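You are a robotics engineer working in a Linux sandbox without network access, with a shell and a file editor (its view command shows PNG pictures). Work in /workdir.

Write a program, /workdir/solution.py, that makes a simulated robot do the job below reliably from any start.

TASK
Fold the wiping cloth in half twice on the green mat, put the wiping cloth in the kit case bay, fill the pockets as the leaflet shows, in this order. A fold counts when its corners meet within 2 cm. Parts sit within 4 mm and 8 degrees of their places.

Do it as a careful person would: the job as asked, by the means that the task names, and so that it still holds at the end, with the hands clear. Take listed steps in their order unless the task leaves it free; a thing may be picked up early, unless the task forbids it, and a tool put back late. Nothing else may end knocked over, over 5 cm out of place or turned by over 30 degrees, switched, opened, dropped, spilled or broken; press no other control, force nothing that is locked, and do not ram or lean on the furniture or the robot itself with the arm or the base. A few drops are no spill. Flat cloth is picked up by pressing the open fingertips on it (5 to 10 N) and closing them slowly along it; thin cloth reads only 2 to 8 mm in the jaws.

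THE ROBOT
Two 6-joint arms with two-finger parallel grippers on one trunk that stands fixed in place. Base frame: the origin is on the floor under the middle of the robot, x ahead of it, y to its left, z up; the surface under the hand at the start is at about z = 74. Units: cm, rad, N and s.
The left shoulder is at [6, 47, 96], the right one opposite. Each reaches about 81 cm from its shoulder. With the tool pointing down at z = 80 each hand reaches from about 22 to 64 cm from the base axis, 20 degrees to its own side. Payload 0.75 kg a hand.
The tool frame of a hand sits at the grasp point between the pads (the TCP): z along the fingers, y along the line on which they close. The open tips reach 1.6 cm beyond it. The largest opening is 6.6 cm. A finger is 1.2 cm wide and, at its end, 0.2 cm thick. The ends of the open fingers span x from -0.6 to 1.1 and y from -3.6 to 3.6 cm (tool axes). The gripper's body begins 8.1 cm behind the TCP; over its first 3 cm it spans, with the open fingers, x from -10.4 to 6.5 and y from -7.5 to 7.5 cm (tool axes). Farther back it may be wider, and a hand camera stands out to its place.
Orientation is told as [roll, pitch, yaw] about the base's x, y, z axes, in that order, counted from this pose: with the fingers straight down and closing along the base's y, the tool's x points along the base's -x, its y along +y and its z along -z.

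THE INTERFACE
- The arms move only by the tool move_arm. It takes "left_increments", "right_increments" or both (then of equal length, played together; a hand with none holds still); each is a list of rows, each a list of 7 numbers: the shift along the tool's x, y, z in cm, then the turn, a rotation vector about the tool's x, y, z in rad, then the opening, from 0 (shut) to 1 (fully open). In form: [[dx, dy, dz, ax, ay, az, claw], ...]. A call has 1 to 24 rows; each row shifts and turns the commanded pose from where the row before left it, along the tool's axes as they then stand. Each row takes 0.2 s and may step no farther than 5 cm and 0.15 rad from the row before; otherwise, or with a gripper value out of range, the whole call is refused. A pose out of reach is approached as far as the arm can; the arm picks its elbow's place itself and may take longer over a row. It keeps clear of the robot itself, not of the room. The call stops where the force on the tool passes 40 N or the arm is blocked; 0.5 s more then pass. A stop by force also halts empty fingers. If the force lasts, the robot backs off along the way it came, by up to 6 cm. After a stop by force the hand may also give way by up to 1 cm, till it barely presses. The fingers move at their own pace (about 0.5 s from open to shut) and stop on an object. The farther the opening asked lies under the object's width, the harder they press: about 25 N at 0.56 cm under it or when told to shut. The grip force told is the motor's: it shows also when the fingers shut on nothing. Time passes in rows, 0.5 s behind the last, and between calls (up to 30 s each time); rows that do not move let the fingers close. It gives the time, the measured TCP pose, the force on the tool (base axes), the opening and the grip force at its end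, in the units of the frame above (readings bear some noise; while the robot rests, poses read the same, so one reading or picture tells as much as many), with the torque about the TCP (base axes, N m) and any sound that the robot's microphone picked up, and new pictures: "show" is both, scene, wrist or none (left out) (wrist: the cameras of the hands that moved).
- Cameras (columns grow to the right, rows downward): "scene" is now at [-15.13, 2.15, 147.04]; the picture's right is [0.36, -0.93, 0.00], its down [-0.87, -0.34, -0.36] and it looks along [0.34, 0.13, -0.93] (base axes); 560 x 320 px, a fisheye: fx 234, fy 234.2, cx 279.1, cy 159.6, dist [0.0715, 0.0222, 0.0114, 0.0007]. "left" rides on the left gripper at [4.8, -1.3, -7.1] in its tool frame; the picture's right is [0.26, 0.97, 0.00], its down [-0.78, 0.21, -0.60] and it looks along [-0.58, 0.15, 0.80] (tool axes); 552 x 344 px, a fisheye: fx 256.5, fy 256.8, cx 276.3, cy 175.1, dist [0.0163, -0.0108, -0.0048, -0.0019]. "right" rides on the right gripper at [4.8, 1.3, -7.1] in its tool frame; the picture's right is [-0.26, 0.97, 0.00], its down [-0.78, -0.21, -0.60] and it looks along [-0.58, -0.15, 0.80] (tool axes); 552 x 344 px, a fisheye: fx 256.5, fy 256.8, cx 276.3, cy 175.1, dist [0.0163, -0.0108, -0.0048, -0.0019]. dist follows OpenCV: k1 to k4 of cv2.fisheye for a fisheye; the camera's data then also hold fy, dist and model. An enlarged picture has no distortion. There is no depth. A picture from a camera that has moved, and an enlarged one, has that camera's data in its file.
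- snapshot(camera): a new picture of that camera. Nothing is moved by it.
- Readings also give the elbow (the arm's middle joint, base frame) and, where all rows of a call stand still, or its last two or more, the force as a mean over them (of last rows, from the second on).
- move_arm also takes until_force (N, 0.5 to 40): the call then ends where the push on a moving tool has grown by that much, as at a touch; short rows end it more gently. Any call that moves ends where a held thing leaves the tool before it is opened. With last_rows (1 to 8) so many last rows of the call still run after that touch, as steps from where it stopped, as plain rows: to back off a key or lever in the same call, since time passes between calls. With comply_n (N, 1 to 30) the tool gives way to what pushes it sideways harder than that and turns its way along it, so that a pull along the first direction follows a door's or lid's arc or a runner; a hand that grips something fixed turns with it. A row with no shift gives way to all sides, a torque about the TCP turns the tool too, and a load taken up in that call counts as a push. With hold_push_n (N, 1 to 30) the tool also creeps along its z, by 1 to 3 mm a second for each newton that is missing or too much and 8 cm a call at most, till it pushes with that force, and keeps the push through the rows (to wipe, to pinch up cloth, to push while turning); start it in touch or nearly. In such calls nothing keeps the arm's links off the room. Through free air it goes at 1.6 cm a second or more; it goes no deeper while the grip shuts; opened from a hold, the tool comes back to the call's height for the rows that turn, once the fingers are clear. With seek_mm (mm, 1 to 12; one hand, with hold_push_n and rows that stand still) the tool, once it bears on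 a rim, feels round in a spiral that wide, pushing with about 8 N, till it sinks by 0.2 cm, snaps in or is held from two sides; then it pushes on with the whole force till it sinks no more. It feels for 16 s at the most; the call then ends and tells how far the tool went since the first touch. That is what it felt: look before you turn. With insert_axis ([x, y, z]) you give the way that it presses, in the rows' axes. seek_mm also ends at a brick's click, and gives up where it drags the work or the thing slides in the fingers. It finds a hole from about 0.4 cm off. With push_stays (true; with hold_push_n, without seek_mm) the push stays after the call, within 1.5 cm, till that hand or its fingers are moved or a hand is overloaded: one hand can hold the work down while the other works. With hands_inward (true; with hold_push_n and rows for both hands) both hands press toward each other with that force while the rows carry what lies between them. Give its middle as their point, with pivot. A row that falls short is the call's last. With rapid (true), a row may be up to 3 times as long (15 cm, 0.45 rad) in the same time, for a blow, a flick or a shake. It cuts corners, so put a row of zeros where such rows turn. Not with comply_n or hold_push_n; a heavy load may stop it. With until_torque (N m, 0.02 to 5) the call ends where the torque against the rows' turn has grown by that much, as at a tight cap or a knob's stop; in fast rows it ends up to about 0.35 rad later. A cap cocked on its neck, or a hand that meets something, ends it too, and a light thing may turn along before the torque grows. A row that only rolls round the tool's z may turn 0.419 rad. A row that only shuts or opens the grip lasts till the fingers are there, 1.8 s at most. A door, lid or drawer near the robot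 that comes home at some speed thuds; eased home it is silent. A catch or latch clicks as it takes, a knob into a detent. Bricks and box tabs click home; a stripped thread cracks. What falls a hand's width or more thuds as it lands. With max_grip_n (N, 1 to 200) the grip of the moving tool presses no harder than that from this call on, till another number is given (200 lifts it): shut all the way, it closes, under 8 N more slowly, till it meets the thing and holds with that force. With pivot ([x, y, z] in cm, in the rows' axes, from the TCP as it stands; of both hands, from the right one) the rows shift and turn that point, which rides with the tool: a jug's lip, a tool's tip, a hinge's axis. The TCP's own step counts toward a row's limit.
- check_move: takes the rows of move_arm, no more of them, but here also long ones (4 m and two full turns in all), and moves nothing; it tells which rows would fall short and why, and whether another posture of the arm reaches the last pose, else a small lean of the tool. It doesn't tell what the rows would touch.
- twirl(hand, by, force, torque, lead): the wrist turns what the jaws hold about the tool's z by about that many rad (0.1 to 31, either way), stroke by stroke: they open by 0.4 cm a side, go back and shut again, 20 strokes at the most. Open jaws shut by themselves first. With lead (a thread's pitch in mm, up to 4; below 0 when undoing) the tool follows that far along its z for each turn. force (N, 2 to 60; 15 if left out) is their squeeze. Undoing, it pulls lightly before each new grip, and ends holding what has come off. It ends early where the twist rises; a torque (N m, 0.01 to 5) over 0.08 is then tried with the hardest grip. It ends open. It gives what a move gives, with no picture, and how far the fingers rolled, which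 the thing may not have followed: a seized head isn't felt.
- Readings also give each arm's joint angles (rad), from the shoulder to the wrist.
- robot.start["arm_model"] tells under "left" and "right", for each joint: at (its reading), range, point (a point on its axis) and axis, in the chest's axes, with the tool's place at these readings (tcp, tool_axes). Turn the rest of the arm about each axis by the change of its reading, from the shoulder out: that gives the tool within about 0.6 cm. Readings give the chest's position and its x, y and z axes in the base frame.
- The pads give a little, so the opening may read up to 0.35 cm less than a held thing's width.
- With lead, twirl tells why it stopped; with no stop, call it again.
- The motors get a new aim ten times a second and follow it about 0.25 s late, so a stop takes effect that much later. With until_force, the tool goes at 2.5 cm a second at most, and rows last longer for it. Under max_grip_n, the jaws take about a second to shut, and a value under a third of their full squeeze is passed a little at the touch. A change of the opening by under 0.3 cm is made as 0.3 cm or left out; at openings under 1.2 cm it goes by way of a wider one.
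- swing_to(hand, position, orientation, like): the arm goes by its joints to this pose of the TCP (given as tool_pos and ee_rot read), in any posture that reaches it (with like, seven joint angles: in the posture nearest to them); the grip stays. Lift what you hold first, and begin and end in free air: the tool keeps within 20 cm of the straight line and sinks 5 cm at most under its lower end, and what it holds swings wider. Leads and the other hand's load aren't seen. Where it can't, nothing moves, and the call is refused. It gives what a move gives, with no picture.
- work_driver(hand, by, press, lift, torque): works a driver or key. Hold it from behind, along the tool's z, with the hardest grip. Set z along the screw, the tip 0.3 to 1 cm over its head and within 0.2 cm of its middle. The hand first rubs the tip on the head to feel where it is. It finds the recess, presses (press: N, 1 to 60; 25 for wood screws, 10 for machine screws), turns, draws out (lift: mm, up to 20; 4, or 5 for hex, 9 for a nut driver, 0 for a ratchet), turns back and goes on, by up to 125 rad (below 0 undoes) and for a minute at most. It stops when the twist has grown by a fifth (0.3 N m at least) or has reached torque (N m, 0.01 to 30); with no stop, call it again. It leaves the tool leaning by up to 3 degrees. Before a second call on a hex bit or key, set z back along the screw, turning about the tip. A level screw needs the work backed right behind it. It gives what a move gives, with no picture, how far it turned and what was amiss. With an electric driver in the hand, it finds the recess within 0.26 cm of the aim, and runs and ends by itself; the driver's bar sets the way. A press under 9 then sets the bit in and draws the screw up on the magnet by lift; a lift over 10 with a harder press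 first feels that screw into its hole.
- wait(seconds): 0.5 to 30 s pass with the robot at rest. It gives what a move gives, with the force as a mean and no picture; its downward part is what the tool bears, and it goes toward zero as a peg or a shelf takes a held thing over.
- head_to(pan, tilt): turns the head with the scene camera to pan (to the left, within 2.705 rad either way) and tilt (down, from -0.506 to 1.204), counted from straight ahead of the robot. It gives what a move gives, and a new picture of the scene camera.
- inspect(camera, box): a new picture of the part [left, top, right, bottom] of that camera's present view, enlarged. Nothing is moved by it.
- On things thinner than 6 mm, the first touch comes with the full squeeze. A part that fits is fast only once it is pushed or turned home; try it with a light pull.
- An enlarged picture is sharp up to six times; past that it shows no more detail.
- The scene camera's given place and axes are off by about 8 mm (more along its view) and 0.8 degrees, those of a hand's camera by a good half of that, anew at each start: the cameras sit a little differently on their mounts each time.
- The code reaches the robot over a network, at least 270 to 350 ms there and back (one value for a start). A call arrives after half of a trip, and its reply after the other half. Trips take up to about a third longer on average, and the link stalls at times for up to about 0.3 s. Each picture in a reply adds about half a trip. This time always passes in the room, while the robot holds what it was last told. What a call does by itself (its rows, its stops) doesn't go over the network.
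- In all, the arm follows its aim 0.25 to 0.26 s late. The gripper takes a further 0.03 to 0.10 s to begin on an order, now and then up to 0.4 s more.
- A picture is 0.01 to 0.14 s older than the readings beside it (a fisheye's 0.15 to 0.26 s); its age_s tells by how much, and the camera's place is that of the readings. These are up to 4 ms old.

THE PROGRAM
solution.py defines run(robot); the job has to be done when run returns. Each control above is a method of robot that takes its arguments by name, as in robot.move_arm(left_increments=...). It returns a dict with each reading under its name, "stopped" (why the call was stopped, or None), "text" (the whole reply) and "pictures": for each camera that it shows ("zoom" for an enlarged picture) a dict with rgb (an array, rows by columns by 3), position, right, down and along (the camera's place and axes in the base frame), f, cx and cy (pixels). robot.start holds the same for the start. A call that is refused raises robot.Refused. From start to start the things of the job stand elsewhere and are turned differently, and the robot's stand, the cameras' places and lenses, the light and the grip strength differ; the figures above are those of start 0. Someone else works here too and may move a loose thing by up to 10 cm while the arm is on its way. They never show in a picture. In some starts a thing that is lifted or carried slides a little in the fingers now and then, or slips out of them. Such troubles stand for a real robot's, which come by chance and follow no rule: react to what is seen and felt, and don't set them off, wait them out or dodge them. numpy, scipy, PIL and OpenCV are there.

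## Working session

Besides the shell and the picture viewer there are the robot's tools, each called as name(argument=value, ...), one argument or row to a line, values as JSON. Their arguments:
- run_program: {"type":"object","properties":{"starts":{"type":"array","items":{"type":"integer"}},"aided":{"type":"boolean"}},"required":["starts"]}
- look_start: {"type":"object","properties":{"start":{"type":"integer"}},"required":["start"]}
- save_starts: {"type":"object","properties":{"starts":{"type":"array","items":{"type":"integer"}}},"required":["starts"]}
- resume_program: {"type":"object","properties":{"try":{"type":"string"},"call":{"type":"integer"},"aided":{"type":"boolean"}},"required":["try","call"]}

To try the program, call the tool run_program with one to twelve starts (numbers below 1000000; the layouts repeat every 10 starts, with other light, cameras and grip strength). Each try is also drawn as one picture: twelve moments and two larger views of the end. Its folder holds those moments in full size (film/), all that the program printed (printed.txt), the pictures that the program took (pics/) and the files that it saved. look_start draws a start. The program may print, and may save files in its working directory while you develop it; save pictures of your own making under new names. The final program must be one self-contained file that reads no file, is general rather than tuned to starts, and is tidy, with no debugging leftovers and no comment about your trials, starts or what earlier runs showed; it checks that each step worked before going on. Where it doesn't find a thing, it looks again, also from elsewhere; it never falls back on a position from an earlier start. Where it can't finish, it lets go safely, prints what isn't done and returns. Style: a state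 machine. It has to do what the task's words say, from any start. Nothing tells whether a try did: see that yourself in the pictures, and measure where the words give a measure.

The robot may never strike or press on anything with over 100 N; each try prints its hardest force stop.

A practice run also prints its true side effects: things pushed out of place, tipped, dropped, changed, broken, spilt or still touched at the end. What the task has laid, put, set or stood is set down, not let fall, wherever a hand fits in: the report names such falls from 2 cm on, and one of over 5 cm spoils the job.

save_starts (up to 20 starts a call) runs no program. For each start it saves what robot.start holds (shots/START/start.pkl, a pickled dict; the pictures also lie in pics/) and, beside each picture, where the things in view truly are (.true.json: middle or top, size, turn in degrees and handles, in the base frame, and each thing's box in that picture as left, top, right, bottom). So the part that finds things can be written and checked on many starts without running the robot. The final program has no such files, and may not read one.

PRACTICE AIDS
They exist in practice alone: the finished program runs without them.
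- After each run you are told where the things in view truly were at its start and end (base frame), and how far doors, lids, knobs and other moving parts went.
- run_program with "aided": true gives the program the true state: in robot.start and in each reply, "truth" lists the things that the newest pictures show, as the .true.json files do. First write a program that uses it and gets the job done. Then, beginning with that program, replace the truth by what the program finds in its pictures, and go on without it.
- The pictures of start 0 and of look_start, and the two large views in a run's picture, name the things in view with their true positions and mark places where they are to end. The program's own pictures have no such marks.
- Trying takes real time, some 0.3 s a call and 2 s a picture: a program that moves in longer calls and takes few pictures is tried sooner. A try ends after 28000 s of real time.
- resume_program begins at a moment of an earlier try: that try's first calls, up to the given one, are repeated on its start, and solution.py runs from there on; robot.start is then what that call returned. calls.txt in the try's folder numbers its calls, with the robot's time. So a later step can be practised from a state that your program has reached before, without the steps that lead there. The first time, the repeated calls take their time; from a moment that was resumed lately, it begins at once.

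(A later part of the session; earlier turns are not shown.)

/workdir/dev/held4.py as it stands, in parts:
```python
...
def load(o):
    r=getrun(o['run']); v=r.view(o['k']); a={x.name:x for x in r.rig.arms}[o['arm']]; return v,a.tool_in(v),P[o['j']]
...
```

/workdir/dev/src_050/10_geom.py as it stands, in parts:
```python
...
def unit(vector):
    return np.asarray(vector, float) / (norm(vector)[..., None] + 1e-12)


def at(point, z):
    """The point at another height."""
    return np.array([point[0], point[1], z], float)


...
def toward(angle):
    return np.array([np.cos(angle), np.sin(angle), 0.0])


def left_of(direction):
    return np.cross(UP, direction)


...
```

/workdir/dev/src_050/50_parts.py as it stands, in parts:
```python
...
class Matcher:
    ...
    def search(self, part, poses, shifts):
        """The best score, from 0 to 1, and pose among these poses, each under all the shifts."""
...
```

```bash
cd /workdir; cat src/70_moves.py src/80_job.py
```

```text
# ---------------------------------------------------------------- finding parts and pockets

def silhouette(view, *bodies):
    """The pixels that these convex bodies cover, each given by its points."""
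    mask = np.zeros(view.rgb.shape[:2], np.uint8)
    for points in bodies:
        cv2.fillConvexPoly(mask, cv2.convexHull(view.project(points).astype(np.int32)), 1)
    return mask > 0


def find_parts(view, grid, parts, poses_at, known, case):
    """Looks for these parts on this patch of the table, beside the known (part, pose) pairs.

    Sets the poses of those that it finds, and returns them. Among the case's colours it takes a better match."""
    matcher, blocks = Matcher(view, grid.mean((0, 1)), 0.15), room_blocks(case)
    candidates = [(score, part, pose) for part in parts for score, pose in spot_part(matcher, part, grid, poses_at)
                  if score > (0.5 if case.covers(pose.p) else 0.4) and not part.is_mistaken_at(pose)
                  and clearance(UP[None] * part.hold, pose, blocks) > 0]
    found, taken = [], silhouette(view, *(placed(part.hull(), pose) for part, pose in known))
    for score, part, pose in sorted(candidates, key=lambda each: -each[0]):
        mask = silhouette(view, placed(part.hull(), pose))
        if part not in found and (mask & taken).sum() < 0.6 * mask.sum():
            part.pose = matcher.fit(part, pose, sliding(0.4, 0.2))[0]
            note('   found', part.name, poses_at.__name__, round(score, 2), part.pose.p) if len(parts) < 3 else 0  # dev
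            found.append(part)
            taken |= mask
    return found


def view_of(rig, grid, arm=None):
    """An enlarged picture of this patch of the table and of what stands on it."""
    corners = grid[[0, 0, -1, -1], [0, -1, 0, -1]]
    return rig.zoom(np.r_[corners, corners + UP * 10], arm)


def find_case(rig, case):
    """Finds the case with the scene camera: near the place where it last was, or else anywhere."""
    for pan, centre, span in ((-0.3, [46, -33], 52), (-0.6, [46, -38], 70)):
        centre = at(centre, TABLE)
        rig.aim_head(pan)
        view = rig.zoom(rectangle(centre + UP * 2, 0, span, span))
        if case.home and fit_case(view, case, [], True) > 0.6:
            return
        case.pose = raised(case.spot(view, centre), 0.1)
        if fit_case(view, case, [], True) > 0.45:
            return
    raise Trouble("the kit case is not in view")


def fit_case(view, case, covers, wide):
    """Fits the case's pose to the edges that its contents and these convex bodies leave in view.

    A wide view is searched first. Returns the share of the edges that agree."""
    pose, eye = case.pose, view.pose.p
    foam = placed(np.mean([part.pocket for part in case.parts], 0) + UP * case.FOAM, pose)
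    points, tangents = case.outline(seen_from(pose, eye), wide)
    world = placed(points, pose)
    matcher = Matcher(view, foam, 0.12 if wide else 0.04)
    covered, shown = matcher.pick(silhouette(view, *covers), world)
    shown &= ~covered
    for part, place in case.contents():
        shown &= ~part.hides(seen_from(place, world), seen_from(place, eye))
    if shown.sum() < 8:
        return 0.0
    points, tangents = points[shown], tangents[shown]
    if wide:
        shifts = shifts_within(2.4, 0.2)
        poses = [Pose(foam + rz(yaw) @ (pose.p - foam), rz(yaw) @ pose.R) for yaw in np.linspace(-0.12, 0.12, 9)]
        scores = np.array([matcher.edge_scores(placed(points[::2], each), tangents[::2] @ each.R.T, shifts).mean(1)
                           for each in poses])
        turned, shifted = np.unravel_index(scores.argmax(), scores.shape)
        pose = Pose(poses[turned].p + shifts[shifted], poses[turned].R)
    case.pose, agreement = matcher.refine(lambda _: (points, tangents), pose, sliding(0.4, 0.01, 0 if wide else 0.15),
                                          (0.4, 0.2, 0.12) if wide else (0.4, 0.2, 0.1, 0.06))
    return agreement


def sight(rig, arm, part):
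    """Measures a resting part's pose with the hand's camera."""
    view = rig.zoom(np.concatenate(placed(part.hull(), part.pose) + shifts_within(2, 2)[:, None]), arm)
    middle = placed(UP * part.hold, part.pose)
    matcher = Matcher(view, middle, 0.08)
    turns = np.linspace(-0.3, 0.3, 7) if part.sides or not part.stands else [0.0]
    poses = [Pose(middle + rz(yaw) @ (part.pose.p - middle), rz(yaw) @ part.pose.R) for yaw in turns]
    score, pose = matcher.search(part, poses, shifts_within(2, 0.12))
    pose, agreement = matcher.fit(part, pose, sliding(0.5, 0.2, 0.3))
    mark(rig, 'sight', part, score, agreement, pose.p - part.pose.p)  # dev
    if score < 0.36 or agreement < 0.35:
        part.mistakes.append(part.pose)
        raise Trouble(f"the {part.name} is not where it was seen")
    part.pose = pose


def pose_in_hand(view, tool, part, held, floor, may_turn):
    """The part's pose in the tool's frame, by what this picture from the hand's camera shows above the floor.

    The part may have slid between the pads. It counts as unmoved where the picture does not show it."""
    matcher, coarse = Matcher(view, tool.p, 0.04), Matcher(view, tool.p, 0.1)
    shifts = shifts_within(1.5, 0.15, tool.R.T[::2])

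    def fitted(start, doubt):
        pose = matcher.fit(part, start, np.diag([0.3] * 3 + [0.05] * 3), (0.4, 0.25, 0.12, 0.06), floor)[0]
        return matcher.evidence(part, pose, STILL[None], floor)[0] - doubt, relative(tool, pose)

    fits = [(3.0, held), fitted(composed(tool, held), 0.0)]
    for angle in np.linspace(-0.6, 0.6, 9) if may_turn else [0.0]:
        pose = composed(Pose(tool.p, tool.R @ ry(angle)), held)
        fits.append(fitted(Pose(pose.p + shifts[coarse.evidence(part, pose, shifts, floor).argmax()], pose.R), 2.5))
    new = max(fits, key=lambda fit: fit[0])[1]; note('   held', np.round([fits[1][0], max(f[0] for f in fits[2:])], 1), new.p, new.p - held.p, np.degrees(turn_of(new.R @ held.R.T)))  # dev
    return max(fits, key=lambda fit: fit[0])[1]


# ---------------------------------------------------------------- handling parts

def rest(rig, arm):
    """Takes the hand up and to its own side, out of the way of the other hand and of the scene camera."""
    rig.move({arm: arm.swing(arm.upright([26, 60 * arm.side, 102], 0.3 * arm.side))})


def inverted(pose):
    return relative(pose, Pose(STILL, np.eye(3)))


class Grasp:
    """A part in a hand, from the picking up to the letting go."""

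    def __init__(self, rig, transfer):
        self.rig, self.transfer, self.arm, self.part = rig, transfer, transfer.arm, transfer.part
        self.width = self.part.width(unit(at(transfer.grip.R[:, 1], 0)))
        self.held = None

    @property
    def pose(self):
        """Where the part is."""
        return composed(self.arm.pose, self.held)

    @property
    def holds(self):
        return self.held is not None and self.arm.opening == 0 and abs(self.arm.gap - self.width) < 0.6

    def move(self, path, step, still=1, may_stop=False):
        self.rig.move({self.arm: path}, step, still, may_stop=may_stop)
        require(self.held is None or self.holds, f"the {self.part.name} slipped from the fingers")

    def tool_for(self, pose):
        return composed(pose, inverted(self.held))

    def look(self, also=(), floor=0.0, may_turn=True):
        """Measures how the part sits in the fingers. Returns the picture, which shows these points too."""
        view = self.rig.zoom(np.array([*placed(self.part.hull() * [1.7, 1.7, 1.2] - UP * 1.2, self.pose), *also]),
                             self.arm)
        mark(self.rig, 'held', self.part)  # dev
        self.held = pose_in_hand(view, self.arm.tool_in(view), self.part, self.held, floor, may_turn)
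        keep(self.rig, held=self.held)  # dev
        return view

    def take(self):
        rig, arm, part = self.rig, self.arm, self.part
        tool = lambda: composed(part.pose, self.transfer.grip)
        top = placed(part.hull(), part.pose)[:, 2].max()
        rig.move({arm: arm.swing(backed(tool(), SAFE_HEIGHT + 5)) + [backed(tool())]}, still=2,
                 opening=min(self.width + TAKING_ROOM, FULL_GAP))
        sight(rig, arm, part)
        self.move([backed(tool(), top + 2)], 2, still=2)
        if top + 3.5 < SAFE_HEIGHT:
            sight(rig, arm, part)
        self.move([backed(tool(), top + 0.3)], 1)
        self.move([tool()], 1)
        rig.settle({arm: tool()}, 0.25, 2)
        rig.grip([arm], [self.width + 0.6, 0, 0, 0], may_stop=True)
        held = relative(arm.pose, part.pose)
        self.held = Pose(held.p * [1, 0, 1], held.R)
        note('   gap', arm.gap, round(self.width, 2), (arm.pose.p - tool().p) @ tool().R)  # dev
        require(self.holds, f"the fingers missed the {part.name}")

    def carry(self):
        path = self.transfer.path
        self.move(path[:1], 1.5)
        self.rig.settle({self.arm: path[0]}, 1, 1)
        self.look()
        self.move(path[1:], 2.5, still=2)

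    def put_back(self):
        """Returns the part along its way to where it was taken."""
        path = self.transfer.path
        nearest = np.argmin([norm((pose.p - self.arm.pose.p)[:2]) for pose in path])
        self.move([raised(self.arm.pose, max(0, path[nearest].p[2] - self.arm.pose.p[2]))], 1.5)
        self.move(path[nearest::-1], 2.5)
        self.set_down(self.part.pose.p)

    def release(self, room):
        arm = self.arm
        opening = min(self.width + room, FULL_GAP)
        self.held = None
        self.rig.grip([arm], [min(self.width + 0.45, opening), opening, opening], may_stop=True)
        self.move([backed(arm.pose, max(SAFE_HEIGHT, arm.tip[2]))], 1.2, still=0)
        self.move([backed(arm.pose, max(SAFE_HEIGHT + 6, arm.tip[2]))], 4, still=0)

    def lower(self, spot):
        """Levels the part and lowers it over this spot until it touches. True if what it touches is the table."""
        self.look()
        R = self.pose.R
        rest_axis = np.argmax(abs(R[2])) if self.part.sides or R[2, 2] > 0.7 else None
        up = unit(at(R[2], 0)) if rest_axis is None else np.eye(3)[rest_axis] * np.sign(R[2, rest_axis])
        R = turn(np.cross(R @ up, UP)) @ R
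        goal = Pose(at(spot, TABLE - (self.part.hull() @ R[2]).min()), R)
        for height, step in ((1.6, 1.5), (0.7, 0.5), (0.2, 0.3)):
            self.move([raised(self.tool_for(goal), height)], step, may_stop=True)
        self.rig.grip([self.arm], [0.0] * 6, hold_push_n=2, may_stop=True, **downward([self.arm]))
        note('   down', self.pose.p - goal.p, np.degrees(turn_of(self.pose.R @ R.T)))  # dev
        self.part.pose = Pose(at(self.pose.p, goal.p[2]), R)
        return self.pose.p[2] < goal.p[2] + 1.0

    def set_down(self, spot):
        """Stands or lays the part at this spot and lets go."""
        down = self.lower(spot)
        if not down:
            self.move([raised(self.arm.pose, 3)], 1.5)
            down = self.lower(spot)
        self.release(TAKING_ROOM)
        require(down, f"the {self.part.name} came to rest above the table")


class Insertion:
    """Brings a held part into its pocket, by the hand's camera and then by feel."""

    def __init__(self, grasp, case):
        self.grasp, self.case, self.rig, self.arm, self.part = grasp, case, grasp.rig, grasp.arm, grasp.part
        yaw = heading(relative(case.pose, grasp.pose).R[:, 0])
        self.yaw = np.round(yaw / np.pi) * np.pi if self.part.sides else yaw

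    @property
    def mouth(self):
        return self.case.mouth(self.part)

    @property
    def height(self):
        """How far the part's foot is above the foam."""
        return (self.grasp.pose.p - self.mouth)[2]

    def find_pocket(self, view, wide):
        """Fits the case to what the hand leaves of it in this view. Returns the share of the edges that agree."""
        hand = [placed(self.part.hull() * [1.08, 1.08, 1], self.grasp.held),
                *(finger[finger[:, 2] > -6] for finger in finger_points(self.grasp.width))]
        covers = [placed(body, self.arm.tool_in(view)) for body in hand]
        before = self.mouth  # dev
        agreement = fit_case(view, self.case, covers, wide)
        keep(self.rig, held=self.grasp.held, case=self.case.pose); mark(self.rig, 'pocket', self.part, agreement, self.mouth - before, 'miss', self.grasp.pose.p - self.mouth)  # dev
        return agreement

    def look(self):
        """Measures the part and the pocket from close by. A view that shows too little leaves the pocket as it was."""
        before = self.case.pose
        view = self.grasp.look(rectangle(self.mouth, heading(before.R[:, 0]), 13, 13), may_turn=False)
        if self.find_pocket(view, False) < 0.5:
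            self.case.pose = before

    def hover(self, height, aside, step):
        """Holds the part upright over its pocket. Coming from one side keeps the joints' friction the same."""
        foot = self.mouth + UP * height + left_of(toward(self.arm.bearing(self.mouth))) * aside
        self.grasp.move([self.grasp.tool_for(Pose(foot, self.case.pose.R @ rz(self.yaw)))], step, still=2)

    def miss(self):
        """The way to the pocket's middle from the part's foot, or from where its axis enters the foam."""
        point = placed(UP * max(0, -self.height), self.grasp.pose)
        return at(self.mouth - toward(self.arm.bearing(self.mouth)) * 0.05 - point, 0)

    def centre(self, height, step=0.4):
        pose = self.arm.pose
        self.grasp.move([Pose(pose.p + self.miss() + UP * (height - self.height), pose.R)], step, still=2)
        note('   centre', height, -self.miss(), round(self.height, 2))  # dev

    def push(self, force, rows, **options):
        self.rig.grip([self.arm], [0.0] * rows, hold_push_n=force, may_stop=True, **downward([self.arm]), **options)
        note('   push', force, options, -self.miss(), round(self.height, 2), self.arm.force)  # dev

    def enter(self):
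        """Finds the pocket from above and sets the part's foot into its mouth."""
        require(self.find_pocket(self.rig.snapshot(self.arm), True) > 0.3,
                f"the pocket of the {self.part.name} is not in view")
        self.hover(4.5, 1.0, 1.5)
        self.hover(2.2, 0.35, 0.8)
        self.look()
        self.hover(1.4, 0.12, 0.5)
        self.centre(0.9)
        self.centre(0.6)
        self.look()
        for height in (0.45, 0.35, 0.25, 0.15):
            self.centre(height)
            if norm(self.miss()) < 0.05:
                break
        self.centre(-0.8, 0.25)
        if self.height > -0.45:
            self.push(3, 5)
        if self.height > -0.6:
            self.push(6, 4, seek_mm=4)

    def sink(self):
        """Pushes the part down, and rights it where it is wedged. True if it reaches the pocket's floor."""
        for _ in range(3):
            for _ in range(4):
                before = self.height
                self.push(5, 8)
                if self.height > before - 0.1 or self.height < 0.15 - self.case.DEPTH:
                    break
            self.grasp.look(floor=self.mouth[2] + min(-self.height, 1.0))
            note('   in', -self.miss(), round(self.height, 2))  # dev
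            if self.height > -0.5:
                return False
            self.case.pose = Pose(self.case.pose.p - self.miss(), self.case.pose.R)
            if self.height < 0.7 - self.case.DEPTH:
                return True
            for _ in range(2):
                self.hover(self.height + 0.1, 0, 0.3)
        return False

    def restore_case(self):
        """Draws the case back by the seated part, as far as the feeling round has dragged it from its place."""
        drift = at(self.mouth - placed(self.part.pocket, self.case.home), 0)
        if norm(drift) > 1.0:
            pose = self.arm.pose
            self.grasp.move([Pose(pose.p - unit(drift) * min(norm(drift), 2.0), pose.R)], 0.3, still=2)
            self.case.pose = Pose(self.case.pose.p + at(self.arm.pose.p - pose.p, 0), self.case.pose.R)
            self.push(4, 5)
            note('   drift', drift, self.arm.pose.p - pose.p)  # dev

    def run(self):
        for _ in range(3):
            self.enter()
            if self.sink():
                self.restore_case()
                self.case.empty.remove(self.part)
                return self.grasp.release(LEAVING_ROOM)
            for height in (2.0, 5.0):
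                self.grasp.move([raised(self.arm.pose, height - self.height)], 0.8, still=2)
        raise Trouble(f"the {self.part.name} does not go into its pocket")


# ---------------------------------------------------------------- the job

class Job:
    """The state machine. Each state does one step, checks it and returns the next state, or None at the end."""

    TRIES, TROUBLES = 4, 20
    # Where the left hand stands parts for the right one, and the patches (head pan, middle, size) that hold parts.
    STAGES = [np.array([x, 0.0, TABLE]) for x in (34, 45)]
    PATCHES = ((0.6, (49, 40), (66, 50)), (0.0, (46, 2), (56, 48)), (-0.3, (46, -32), (56, 40)))

    def __init__(self, robot):
        self.robot, self.rig = robot, Rig(robot)
        self.case = Case(kit_parts())
        self.mat = self.cloth = self.spine = self.transfer = self.grasp = None
        self.folds, self.stowed, self.troubles = 0, False, 0
        self.tries = Counter()

    def run(self):
        state = self.calibrate
        while state:
            try:
                note('STATE', state.__name__, len(self.robot.log), self.transfer.part.name if self.transfer else '')  # dev
                state = state()
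            except (Trouble, self.robot.Refused) as trouble:
                print(f"{state.__name__}: {trouble}")
                note('TROUBLE', state.__name__, trouble)  # dev
                self.troubles += 1
                state = self.recover if self.troubles < self.TROUBLES + self.TRIES else None
        undone = (["fold the cloth twice"] * (self.folds < 2) + ["put the cloth in the bay"] * (not self.stowed)
                  + [f"seat the {part.name}" for part in self.case.empty])
        print("Not done: " + "; ".join(undone) if undone else "The job is done.")

    def may_try(self, *step, tries=TRIES):
        self.tries[step] += 1
        return self.tries[step] <= tries

    def recover(self):
        """Frees the hands and takes them away, then goes on from a fresh look."""
        if self.stowed:
            self.free_hands()
        else:
            abandon_cloth(self.rig)
        if self.troubles >= self.TROUBLES:
            return None
        return self.calibrate if self.case.home is None else self.choose_part if self.stowed else self.assess_cloth

    def free_hands(self):
        """Takes a held part back to where it was or, where that way is barred, sets it down on the spot."""
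        grasp = self.grasp
        if grasp and not grasp.holds:
            grasp.release(TAKING_ROOM)
        elif grasp and self.may_try("put back", grasp, tries=2):
            grasp.put_back()
        elif grasp:
            grasp.set_down(grasp.pose.p)
        self.grasp = None
        for arm in self.rig.arms:
            rest(self.rig, arm)

    def calibrate(self):
        if not self.may_try("calibrate"):
            return None
        self.mat = calibrate(self.rig)
        park(self.rig, self.rig.arms)
        find_case(self.rig, self.case)
        self.case.home = self.case.pose
        return self.assess_cloth

    # ------------------------------------------------------------ the cloth

    def strip_place(self):
        """Where the strip lies for the second fold, with room for the flat right hand beside the case."""
        return np.array([43.2, max(5.5, self.case.corners(0)[:, 1].max() + 23.3), 0.0])

    def packet_place(self):
        """Where the folded cloth lies before it is drawn into the bay."""
        bay = self.case.bay()
        place = bay.centre - bay.entry * (bay.to_wall + 25.7)
        return place + left_of(bay.entry) * (np.clip(place[0], 36, 47) - place[0])

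    def assess_cloth(self):
        """Tells from the cloth's outline what has been done to it, and what comes next."""
        self.rig.aim_head(0)
        cloth = Cloth(self.rig, self.mat, 60) if self.folds < 2 else Cloth(self.rig, self.mat - LEFT * 16, 60, width=84)
        if self.case.covers(cloth.centre):
            return self.check_bay
        cloth = self.cloth = Cloth(self.rig, cloth.centre, cloth.length + 14, 0.2 + 0.2 * (cloth.folds == 2))
        assessed(self)  # dev
        if cloth.folds is None:
            print("The cloth lies in no shape that can be folded on.")
            return None
        self.folds = cloth.folds
        if self.folds == 0:
            return self.fold_first
        self.spine = cloth.axis(self.spine)
        if self.folds == 1:
            aligned = self.spine @ LEFT > np.cos(0.13) and norm(cloth.centre - self.strip_place()) < 2.5
            return self.fold_second if aligned and cloth.length > 30.5 else self.align_strip
        faces_bay = self.lead() @ self.case.bay().entry > np.cos(0.25)
        return self.stow_cloth if faces_bay and norm(cloth.centre - self.packet_place()) < 5 else self.turn_packet

    def lead(self):
        """The side of the folded cloth that leads into the bay: that of the second fold."""
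        return left_of(self.spine)

    def fold_first(self):
        if not self.may_try("first fold"):
            return None
        self.spine = -AHEAD
        fold_by_hanging(self.rig, self.cloth, (self.cloth.centre[1] + self.strip_place()[1]) / 2)
        return self.assess_cloth

    def align_strip(self):
        if self.may_try("align strip"):
            slide_strip(self.rig, self.cloth, self.spine, self.strip_place())
            self.spine = LEFT
            return self.assess_cloth
        return self.fold_second

    def fold_second(self):
        if not self.may_try("second fold"):
            return None
        fold_by_turning(self.rig, self.cloth)
        return self.assess_cloth

    def turn_packet(self):
        if self.may_try("turn packet"):
            angle = wrap(heading(self.case.bay().entry) - heading(self.lead()))
            twist(self.rig, self.rig.left, self.cloth.centre, self.packet_place(), angle)
            self.spine = rz(angle) @ self.spine
            return self.assess_cloth
        return self.stow_cloth

    def stow_cloth(self):
        if not self.may_try("stow cloth"):
            return None
        find_case(self.rig, self.case)
        draw_into_bay(self.rig, self.cloth, self.case.bay())
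        return self.check_bay

    def check_bay(self):
        """Sees whether the cloth lies within the bay, and slides it to the bay's middle if it does not."""
        rig, case = self.rig, self.case
        find_case(rig, case)
        cloth = Cloth(rig, case.bay().centre, 36, 1.0)
        stowed(self, cloth)  # dev
        require(cloth.area > 100 and case.covers(cloth.centre), "the cloth does not lie in the case")
        beyond = abs(seen_from(case.pose, cloth.points) - Case.BAY_CENTRE) - Case.BAY_SIDES / 2
        if beyond[:, :2].max() > 1.2 and self.may_try("settle cloth"):
            shift = case.bay().centre - cloth.centre
            twist(rig, rig.right, cloth.centre + unit(shift) * 4, case.bay().centre + unit(shift) * 4, 0.0, 1.1)
            rest(rig, rig.right)
            return self.check_bay
        self.stowed = True
        rest(rig, rig.left)
        return self.choose_part

    # ------------------------------------------------------------ the parts

    def survey(self):
        """Looks for the loose parts: first standing, then lying, and at last from the left hand's camera."""
        rig, missing, views = self.rig, list(self.case.empty), []

        def search(view, grid, poses_at):
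            known = self.case.contents() + [(part, part.pose) for part in self.case.empty if part not in missing]
            for part in find_parts(view, grid, missing, poses_at, known, self.case) if missing else ():
                missing.remove(part)

        for pan, centre, sides in self.PATCHES:
            if missing:
                grid = level_grid(at(centre, TABLE), 0, *sides, 0.4)
                rig.aim_head(pan)
                views.append((view_of(rig, grid), grid))
                search(*views[-1], standing)
        for view, grid in views:
            search(view, grid, lying)
        for centre in ((36, 36), (58, 32), (58, 52), (34, 8)) if missing == self.case.empty else ():
            if missing == self.case.empty:
                grid = level_grid(at(centre, TABLE), 0, 32, 32, 0.4)
                rig.move({rig.left: rig.left.swing(rig.left.upright(at(centre, 104) - AHEAD * 10, 0))}, still=3)
                view = view_of(rig, grid, rig.left)
                search(view, grid, standing)
                search(view, grid, lying)
                rest(rig, rig.left)
        return [part for part in self.case.empty if part not in missing]

    def obstacles(self, part):
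        loose = [(other, other.pose) for other in self.case.empty if other is not part and other.pose]
        return [part_block(*each) for each in loose + self.case.contents()] + room_blocks(self.case)

    def free_stage(self, part):
        room = lambda spot: min(block.distance(spot[None] + UP) for block in self.obstacles(part))
        return max(self.STAGES, key=lambda spot: min(room(spot), 6))

    def good_lies(self, part, upright):
        """Poses in which the part would lie so that a hand can stand it up."""
        trial = copy.copy(part)
        for arm in self.rig.arms:
            for angle in (2.3, 2.0, 1.7):
                R = rz(arm.bearing(upright.p) + angle * arm.side - heading(part.pose.R[:, 2])) @ part.pose.R
                trial.pose = Pose(at(upright.p, part.pose.p[2]) - R[:, 2] * part.key_height(), R)
                if plan_transfer(arm, trial, upright, self.obstacles(part)):
                    yield trial.pose

    def plan(self, part):
        """Sets the part's next transfer: into its pocket, else upright onto the mat, else into a better lie."""
        left, right = self.rig.arms
        spot = self.free_stage(part)
        upright = Pose(spot, rz(right.bearing(spot) + np.pi / 2))
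        choices = []
        if part.stands and self.tries["insertion", part] < self.TRIES:
            choices += [(right, self.case.seat(part), self.seat_part)]
        if not part.stands or norm(part.pose.p - spot) > 3:
            choices += [(left, upright, self.stage_part), (right, upright, self.stage_part)]
        if not part.stands:
            choices += [(arm, lie, self.stage_part) for lie in self.good_lies(part, upright) for arm in (left, right)]
        for arm, target, state in choices if self.tries["part", part] < 3 * self.TRIES else ():
            if arm is left or part.pose.p[1] < 12:
                self.transfer = plan_transfer(arm, part, target, self.obstacles(part), [case_block(self.case)])
                if self.transfer:
                    self.tries["part", part] += 1
                    return state
        note('   noplan', part.name, part.pose.p)  # dev
        return None

    def choose_part(self):
        """Takes on the first part of the leaflet that is found and can be reached."""
        if not self.case.empty:
            return self.check_pockets
        for part in sorted(self.survey(), key=lambda part: norm(part.pose.p - self.STAGES[0]) > 8):
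            state = self.plan(part)
            if state:
                return state
        return self.choose_part if self.may_try("survey") else None

    def stage_part(self):
        grasp = self.grasp = Grasp(self.rig, self.transfer)
        grasp.take()
        grasp.carry()
        grasp.set_down(composed(self.transfer.end, inverted(self.transfer.grip)).p)
        rest(self.rig, grasp.arm)
        self.grasp = None
        return self.plan(grasp.part) or self.choose_part

    def seat_part(self):
        find_case(self.rig, self.case)
        grasp = self.grasp = Grasp(self.rig, self.transfer)
        grasp.take()
        grasp.carry()
        self.tries["insertion", grasp.part] += 1
        Insertion(grasp, self.case).run()
        seated(self, grasp.part)  # dev
        rest(self.rig, grasp.arm)
        self.grasp = None
        return self.choose_part

    def check_pockets(self):
        """Looks at the filled case, and goes back for any part that is not in its pocket."""
        case = self.case
        find_case(self.rig, case)
        matcher = Matcher(self.rig.zoom(np.r_[case.corners(0), case.corners(11)]), case.pose.p, 0.1)
        scores = {part: matcher.search(part, [pose], shifts_within(0.6, 0.1))[0] for part, pose in case.contents()}
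        note('FINAL', np.round(list(scores.values()), 2))  # dev
        case.empty = [part for part in case.parts if scores[part] < 0.15]
        for part in case.empty:
            part.pose = None
        return self.choose_part if case.empty and self.may_try("check pockets") else None


def run(robot):
    Job(robot).run()
```

```bash
cd /workdir; cat dev/pairs.py; python3 dev/pairs.py 'runs/049*' 2>&1 | tail -30; ls runs | sed 's/_start.*//' | sort | uniq -c | tail -15
```

```text
exec(open('/workdir/dev/load.py').read())
import ast
T={}
for d in sorted(glob.glob('/workdir/runs/'+sys.argv[1]),key=lambda d:int(d.split('start')[1])):
    L=open(d+'/log.txt').read().split('\n'); D={}; Y={}
    for i,l in enumerate(L):
        m=re.match(r'## (\d+) (\S+) (\[\[.*?\]\]) (\S+) (\S+)',l)
        if m: D[m[2]]=np.array(ast.literal_eval(m[3]))
        if m and m[2] in('fold2','twisted'): Y[m[2]]=float(re.search(r'yaw (\S+)',L[i+1])[1]) if 'yaw' in L[i+1] else 0
    if 'bay' not in D or 'rim3' not in D: continue
    s=d[-4:]
    for t in ('fold1','turned','fold2','twisted','bay'):
        if t not in D: continue
        C=D[t]
        if t in('fold1','turned'): a=unit(at(C[[0,3]].mean(0)-C[[1,2]].mean(0),0))
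        elif t=='fold2': a=toward(Y[t])
        elif t=='twisted': a=toward(Y[t]+np.pi/2)
        else: a=-unit(at(D['in3'].mean(0)-D['rim3'].mean(0),0))
        f=lambda v:np.array([v@a,-v@left_of(a)])
        row=[*f(C[3]-C[0]),*f(C[2]-C[1])]+([*f(C[[1,2]].mean(0)-C[[0,3]].mean(0)),norm(C[:,None]-C[None]).max()] if t not in('fold1','turned') else [])
        T.setdefault(t,[]).append(row)
        if t in('turned','fold2','bay'): s+=' |'+t+' '+' '.join('%4.1f'%v for v in row)
    print(s)
print('3-0 (ahead,out) 2-1 (ahead,out) off (ahead,out) max')
for t,v in T.items(): print('%-8s'%t,np.mean(v,0),np.std(v,0))
3-0 (ahead,out) 2-1 (ahead,out) off (ahead,out) max
     12 036
     12 037
     12 038
     12 039
     12 040
     12 041
     12 042
     12 043
     12 044
     10 045
     12 046
     12 047
     12 048
     12 049
     12 050
```

```bash
cd /workdir; python3 dev/pairs.py '049*' 2>&1 | tail -30; python3 dev/pairs.py '048*' | tail -20; ls runs/050_start1010/ ; ls runs/050_start1010/pics | wc -l; grep -n -E "STATE|late|holds|MOUTH|gap" runs/050_start1010/log.txt | head -40
```

```text
t360 |turned -0.9  0.5 -0.8  0.3 |fold2 -0.9  0.6  1.0  0.4  0.2  0.5  1.3 |bay -1.0  0.4  1.3  0.5  0.5  0.3  1.7
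t371 |turned -1.7  2.0 -1.8 -0.2 |fold2 -1.7  2.1  1.7 -0.3 -0.4  0.1  2.7 |bay -1.9  1.7  1.9 -0.3 -0.8  0.1  3.0
t382 |turned  0.6 -3.0  0.7  0.3 |fold2  0.4 -3.0 -0.5 -0.1 -0.2  0.7  3.0 |bay  0.5 -3.1  0.1  0.0 -0.4  0.6  3.1
t393 |turned -0.9  0.3 -0.8  0.3 |fold2 -0.5  0.0  0.5  0.7 -0.5  0.1  1.2 |bay -0.1 -0.4  1.5  0.3 -1.0  0.0  1.9
t404 |turned -1.3  0.5 -1.3  0.5 |fold2 -1.3  0.5  1.3  0.4  0.6  0.5  2.0 |bay -1.4  0.2  1.4  0.5  0.6  0.2  2.1
t426 |turned -0.8  0.4 -0.7  0.3 |fold2 -0.8  0.3  0.9  0.4  0.1  0.3  1.1 |bay -0.9  0.2  1.8 -0.0 -0.2  0.4  1.8
t437 |turned -1.0  0.4 -0.8  0.3 |fold2 -0.9  0.4  0.9  0.4 -0.1  0.5  1.3 |bay -1.0  0.2  1.5  0.2 -0.0  0.6  1.6
t448 |turned  1.1 -3.3  1.2  0.2 |fold2  1.0 -3.4 -1.1  0.6 -0.3  0.9  3.5 |bay  0.5 -3.4 -0.6  0.3 -0.4  0.8  3.5
t459 |turned -0.6  0.1 -0.5  0.6 |fold2 -0.5  0.0  0.5  0.8  0.5  0.5  1.3 |bay -0.4 -0.0  1.0  0.3  0.7  0.9  1.7
t464 |turned -1.3  0.5 -1.5  0.3 |fold2 -1.2  0.4  1.2 -0.1  0.0  0.3  1.4 |bay -1.3  0.1  1.5  0.1 -0.5  0.2  2.1
t476 |turned -0.5 -2.3 -1.1  0.2 |fold2 -0.9 -1.4  0.8  0.5 -0.7  0.9  1.9 |bay -1.0 -1.5  1.2  0.5 -1.2  1.0  2.4
3-0 (ahead,out) 2-1 (ahead,out) off (ahead,out) max
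fold1    [-0.54 -0.49 -0.35  0.36] [0.83 1.65 0.75 0.16]
turned   [-0.66 -0.36 -0.68  0.28] [0.79 1.61 0.85 0.18]
fold2    [-0.67 -0.31  0.65  0.34 -0.07  0.46  1.88] [0.74 1.55 0.78 0.35 0.38 0.27 0.79]
twisted  [-0.67 -0.33  0.71  0.35 -0.08  0.45  1.92] [0.77 1.55 0.8  0.36 0.38 0.29 0.79]
bay      [-0.73 -0.5   1.15  0.22 -0.26  0.47  2.25] [0.74 1.49 0.71 0.23 0.61 0.32 0.62]
3-0 (ahead,out) 2-1 (ahead,out) off (ahead,out) max
cal.pkl
calls.txt
film
film.png
log.pkl
log.txt
pics
printed.txt
solution.py
start.pkl
state.pkl
364
1:STATE calibrate 0 
3:STATE assess_cloth 24 
6:STATE fold_first 27 
9:STATE assess_cloth 44 
12:STATE align_strip 46 
13:STATE assess_cloth 55 
16:STATE fold_second 57 
19:MOUTH [2.5 3.8 0.9]
21:MOUTH [3.  3.6 1. ]
23:MOUTH [3.6 3.5 1.3]
27:holds (np.float64(1.9000000000000015), np.float64(4.085))
32:## 117 late2
33:late [53.85  3.36] aimed [-5.5   1.56]
34:## 120 late1
35:late [53.56  3.43] aimed [-1.49  0.15]
36:## 123 late0
37:late [53.55  3.33] aimed [0.01 0.23]
41:STATE assess_cloth 132 
44:STATE turn_packet 134 
45:STATE assess_cloth 143 
48:STATE stow_cloth 145 
51:gap 0.9
56:STATE check_bay 177 
59:STATE choose_part 180 
60:STATE stage_part 182 air duster can
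62:   gap 3.84 4.0 [-0.05 -0.01  0.04]
68:STATE seat_part 203 air duster can
70:   gap 3.86 4.0 [0.08 0.11 0.23]
91:STATE choose_part 235 air duster can
92:STATE stage_part 237 swab tube
95:   gap 2.24 2.4 [0.04 0.06 0.03]
101:STATE seat_part 258 swab tube
104:   gap 2.24 2.4 [0.06 0.03 0.13]
125:STATE choose_part 292 swab tube
126:STATE stage_part 294 solvent bottle
129:   gap 3.25 3.4 [0.11 0.03 0.15]
135:STATE seat_part 318 solvent bottle
138:   gap 3.23 3.4 [-0.02  0.18  0.05]
159:STATE choose_part 351 solvent bottle
160:STATE stage_part 353 grease stick
```

```bash
cd /workdir; ls dev | tr '\n' ' '; cat dev/spy.py; cat > /tmp/g.py <<'E'
exec(open('/workdir/dev/load.py').read())
import ast
for run in sys.argv[1:]:
  for d in sorted(glob.glob('/workdir/runs/%s*'%run),key=lambda d:int(d.split('start')[1])):
    L=open(d+'/log.txt').read().split('\n'); D={}; Y={}; hold=''
    for i,l in enumerate(L):
        m=re.match(r'## (\d+) (\S+) (\[\[.*?\]\]) (\S+) (\S+)',l)
        if m: D[m[2]]=np.array(ast.literal_eval(m[3]))
        if m and m[2] in('fold2','twisted'): Y[m[2]]=float(re.search(r'yaw (\S+)',L[i+1])[1]) if 'yaw' in L[i+1] else 0
        if l.startswith('holds'): hold=[float(x) for x in re.findall(r'\((-?\d+\.\d+)\)',l)]
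    if 'fold2' not in D: continue
    s=d[-4:]+' hold %.1f %.1f'%tuple(hold)
    T=D['turned']; a0=unit(at(T[[0,3]].mean(0)-T[[1,2]].mean(0),0))
    for t in ('late1','late0','laid2','rel1','rel2','rel3','rel4','fold2','twisted','under3','shut3','lift3','bay'):
        if t not in D: continue
        C=D[t]
        if t=='fold2': a=toward(Y[t])
        elif t in('twisted','under3','shut3','lift3'): a=toward(Y.get('twisted',0)+np.pi/2)
        elif t=='bay': a=-unit(at(D['in3'].mean(0)-D['rim3'].mean(0),0))
        else: a=a0
        v=C[[1,2]].mean(0)-C[[0,3]].mean(0)
        s+=' |%s %4.1f %4.1f'%(t[:2]+t[-1],v@a,-v@left_of(a))
        if t in('laid2','rel1','rel2','rel3','rel4','fold2'): s+=' y%4.1f z%3.1f'%(C[[0,3],1].mean()-D['late0'][[0,3],1].mean(),v[2])
    print(s)
E
python3 /tmp/g.py 049
```

```text
a1.py a2.py a3.py a4.py an6.py base.py build.sh c1.py cal.pkl common.py corner.py dec.py dry.py e1.py e10.py e11.py e12.py e13.py e14.py e15.py e16.py e17.py e18.py e19.py e2.py e20.py e3.py e4.py e5.py e6.py e7.py e8.py e9.py f1.py f1a.py f1b.py final.sh g1.py gf.py held2.py held3.py held4.py held5.py held_t.py ins.py ins2.py ins3.py ins4.py k.py kin.py kp.py load.py m.sh mont.py mouth.py mouth2.py mv.py off.py old_cloth_031.py old_cloth_032.py old_cloth_033.py old_cloth_034.py old_cloth_035.py old_cloth_037.py old_cloth_039.py old_cloth_041.py old_cloth_043.py overview.py p0.py p1.py p2.py p3.py pairs.py pic.py picall.py plan_t.py prim.py prim2.py prim3.py prim4.py prim5.py prim6.py prim7.py prim8.py prof.py res.py s.sh seq.py sh.py sh1.py sh2.py sh3.py slip.py spy.py src_045 src_046 src_048 src_049 src_049pre src_050 st.py sum.py sum.sh t_cal.py t_case.py t_case2.py t_fc.py t_flap.py t_flap2.py tip.py tr2.py vis0.py xlib.py 

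import os, pickle, time, traceback
np.set_printoptions(precision=2, suppress=True, linewidth=220)
_out = []
def note(*a):
    if not _out: _out.append(open('log.txt', 'w', buffering=1))
    print(*a, file=_out[0])
TRUTH = {}
NO = int(os.getcwd().split('start')[-1].split('_')[0]) if 'start' in os.getcwd() else 0
class Spy:
    def __init__(s, robot):
        s._r = robot; s.start = robot.start; s.Refused = robot.Refused; s.log = []; s._upd(robot.start); s.t0 = time.time()
        pickle.dump(robot.start, open('start.pkl', 'wb'))
    def _upd(s, r):
        for t in r.get('truth') or []: TRUTH[t['name']] = t
    def __getattr__(s, name):
        def f(**kw):
            t = time.time(); r = getattr(s._r, name)(**kw); s._upd(r)
            s.log.append(dict(n=len(s.log) + 1, name=name, kw=kw, wall=time.time() - t, r={k: v for k, v in r.items() if k != 'pictures'},
                              pics={c: {a: b for a, b in p.items() if a != 'rgb'} for c, p in (r.get('pictures') or {}).items()}))
            if r.get('stopped') or 'out of reach' in r['text']:
                note('   !!', len(s.log), name, r.get('stopped'), [l for l in r['text'].split('\n') if 'out of reach' in l])
            return r
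        return f
    def save(s): pickle.dump(s.log, open('log.pkl', 'wb'))
def state(rig, tag, arms=None):
    for a in arms or rig.arms:
        P = a.pose
        note(len(rig.robot.log), tag, a.name[0], P.p, 'tilt', np.degrees(P.R[:2, 2]).round(1), 'F', a.force, 'Tx %.2f' % (P.R.T @ a.torque)[0], 'gap', a.gap, a.squeeze)
def run(robot):
    spy = Spy(robot)
    try: main(spy)
    except Exception: note(traceback.format_exc()); print(traceback.format_exc()[-600:])
    finally: spy.save(); note('wall', time.time() - spy.t0)
t360 hold 3.3 3.1 |la1 -2.2 -1.0 |la0 -0.5 -1.4 |la2 -0.3 -1.3 y-0.0 z4.2 |fo2  0.2  0.5 y-4.7 z0.3 |twd  0.2  0.4 |un3  0.3  0.5 |sh3  0.3  0.4 |li3  0.3  0.3 |bay  0.5  0.3
t371 hold 2.2 3.6 |la1 -3.4 -0.6 |la0 -1.8 -1.1 |la2 -0.2 -1.3 y-0.3 z3.8 |fo2 -0.4  0.1 y-5.8 z0.4 |twd -0.3  0.1 |un3 -0.3  0.1 |sh3 -0.3  0.1 |li3 -0.4 -0.0 |bay -0.8  0.1
t382 hold 3.6 3.2 |la1 -3.0 -0.9 |la0 -0.9 -0.7 |la2 -1.3 -0.7 y 0.1 z4.3 |fo2 -0.2  0.7 y-4.2 z0.2 |twd -0.2  0.7 |un3 -0.2  0.7 |sh3 -0.3  0.7 |li3 -0.3  0.6 |bay -0.4  0.6
t393 hold 3.8 2.9 |la1 -2.4 -1.0 |la0 -1.2 -1.1 |la2 -1.1 -1.3 y 0.1 z3.5 |fo2 -0.5  0.1 y-5.0 z0.6 |twd -0.6 -0.0 |un3 -0.6 -0.0 |sh3 -0.6 -0.0 |li3 -0.7 -0.1 |bay -1.0  0.0
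t404 hold 2.2 3.6 |la1 -2.0 -0.3 |la0 -0.3 -0.4 |la2 -0.2 -0.6 y 0.0 z4.0 |fo2  0.6  0.5 y-4.2 z0.3 |twd  0.5  0.4 |un3  0.6  0.4 |sh3  0.6  0.4 |li3  0.6  0.3 |bay  0.6  0.2Traceback (most recent call last):
  File "/tmp/g.py", line 12, in <module>
    s=d[-4:]+' hold %.1f %.1f'%tuple(hold)
             ~~~~~~~~~~~~~~~~~^~~~~~~~~~~~
TypeError: not enough arguments for format string
```

```bash
cd /workdir; sed -i "s/hold=\[float(x) for x in re.findall(r'\\\\((-?\\\\d+\\\\.\\\\d+)\\\\)',l)\]/hold=[float(x) for x in re.findall(r'(-?\\\\d+\\\\.\\\\d+)',l)]/" /tmp/g.py; grep -n hold= /tmp/g.py | head -3; python3 /tmp/g.py 049; cat dev/res.py; cat dev/pic.py; grep -n "laid2" runs/049_start360/log.txt
```

```text
5:    L=open(d+'/log.txt').read().split('\n'); D={}; Y={}; hold=''
10:        if l.startswith('holds'): hold=[float(x) for x in re.findall(r'(-?\d+\.\d+)',l)]
t360 hold 3.3 3.1 |la1 -2.2 -1.0 |la0 -0.5 -1.4 |la2 -0.3 -1.3 y-0.0 z4.2 |fo2  0.2  0.5 y-4.7 z0.3 |twd  0.2  0.4 |un3  0.3  0.5 |sh3  0.3  0.4 |li3  0.3  0.3 |bay  0.5  0.3
t371 hold 2.2 3.6 |la1 -3.4 -0.6 |la0 -1.8 -1.1 |la2 -0.2 -1.3 y-0.3 z3.8 |fo2 -0.4  0.1 y-5.8 z0.4 |twd -0.3  0.1 |un3 -0.3  0.1 |sh3 -0.3  0.1 |li3 -0.4 -0.0 |bay -0.8  0.1
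t382 hold 3.6 3.2 |la1 -3.0 -0.9 |la0 -0.9 -0.7 |la2 -1.3 -0.7 y 0.1 z4.3 |fo2 -0.2  0.7 y-4.2 z0.2 |twd -0.2  0.7 |un3 -0.2  0.7 |sh3 -0.3  0.7 |li3 -0.3  0.6 |bay -0.4  0.6
t393 hold 3.8 2.9 |la1 -2.4 -1.0 |la0 -1.2 -1.1 |la2 -1.1 -1.3 y 0.1 z3.5 |fo2 -0.5  0.1 y-5.0 z0.6 |twd -0.6 -0.0 |un3 -0.6 -0.0 |sh3 -0.6 -0.0 |li3 -0.7 -0.1 |bay -1.0  0.0
t404 hold 2.2 3.6 |la1 -2.0 -0.3 |la0 -0.3 -0.4 |la2 -0.2 -0.6 y 0.0 z4.0 |fo2  0.6  0.5 y-4.2 z0.3 |twd  0.5  0.4 |un3  0.6  0.4 |sh3  0.6  0.4 |li3  0.6  0.3 |bay  0.6  0.2
RUNNO=int(os.getcwd().split('/')[-1][:3]) if 'start' in os.getcwd() else 0
def resume(robot,run):
    d='/workdir/runs/'+run+'/'; now=robot.start; robot.start=pickle.load(open(d+'start.pkl','rb')); rig=Rig(robot)
    mat,rig.scene_error,E=pickle.load(open(d+'cal.pkl','rb')); pickle.dump((mat,rig.scene_error,E),open('cal.pkl','wb')); pickle.dump(robot.start,open('start.pkl','wb'))
    rig.aim_head(0,.8)
    for a,(e,r) in zip(rig.arms,E): a.error,a.rise,a.aim,a.opening=e,r,a.read.R,a.gap if a.squeeze<1 else 0.
    return rig,mat
"pic.py out cols size RUNGLOB tag...: montage of the zooms logged under these tags"
import sys,glob,re
exec(open('/workdir/dev/load.py').read()); sys.path.insert(0,'/workdir/dev'); from mont import mont
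F=[]
for g in sys.argv[4].split(','):
  for d in sorted(glob.glob('/workdir/runs/'+g)):
    r=Run(os.path.basename(d)); T={m[1]:int(m[0]) for m in re.findall(r'## (\d+) (\w+)',open(d+'/log.txt').read())}
    for t in sys.argv[5:]:
        t,_,o=t.partition('@'); ks=[k for k,p in enumerate(r.pics) if p[0]['n']==T.get(t)]
        if ks: F.append(r.pics[ks[0]+int(o or 0)][3])
mont(F,sys.argv[1],int(sys.argv[2]),int(sys.argv[3]))
35:## 121 laid2 [[53.7, 4.0, 74.1], [52.9, 5.4, 78.2], [52.8, 4.7, 78.6], [52.8, 3.5, 74.2]] 0.25 78.7 pairs [1.  0.8 4.4 4.6] diag [4.6 4.4] max 4.6
36:FLAP laid2 [ 3.07 -0.56 -2.11] [ 2.94 -0.45 -2.9 ] 0.24 0.27Traceback (most recent call last):
  File "/tmp/g.py", line 12, in <module>
    s=d[-4:]+' hold %.1f %.1f'%tuple(hold)
             ~~~~~~~~~~~~~~~~~^~~~~~~~~~~~
TypeError: not enough arguments for format string
```

```bash
cd /workdir; python3 dev/pic.py view/a.png 4 440 '049_start3*' laid2 fold2 2>&1 | tail -3
```

```text
(no output)
```

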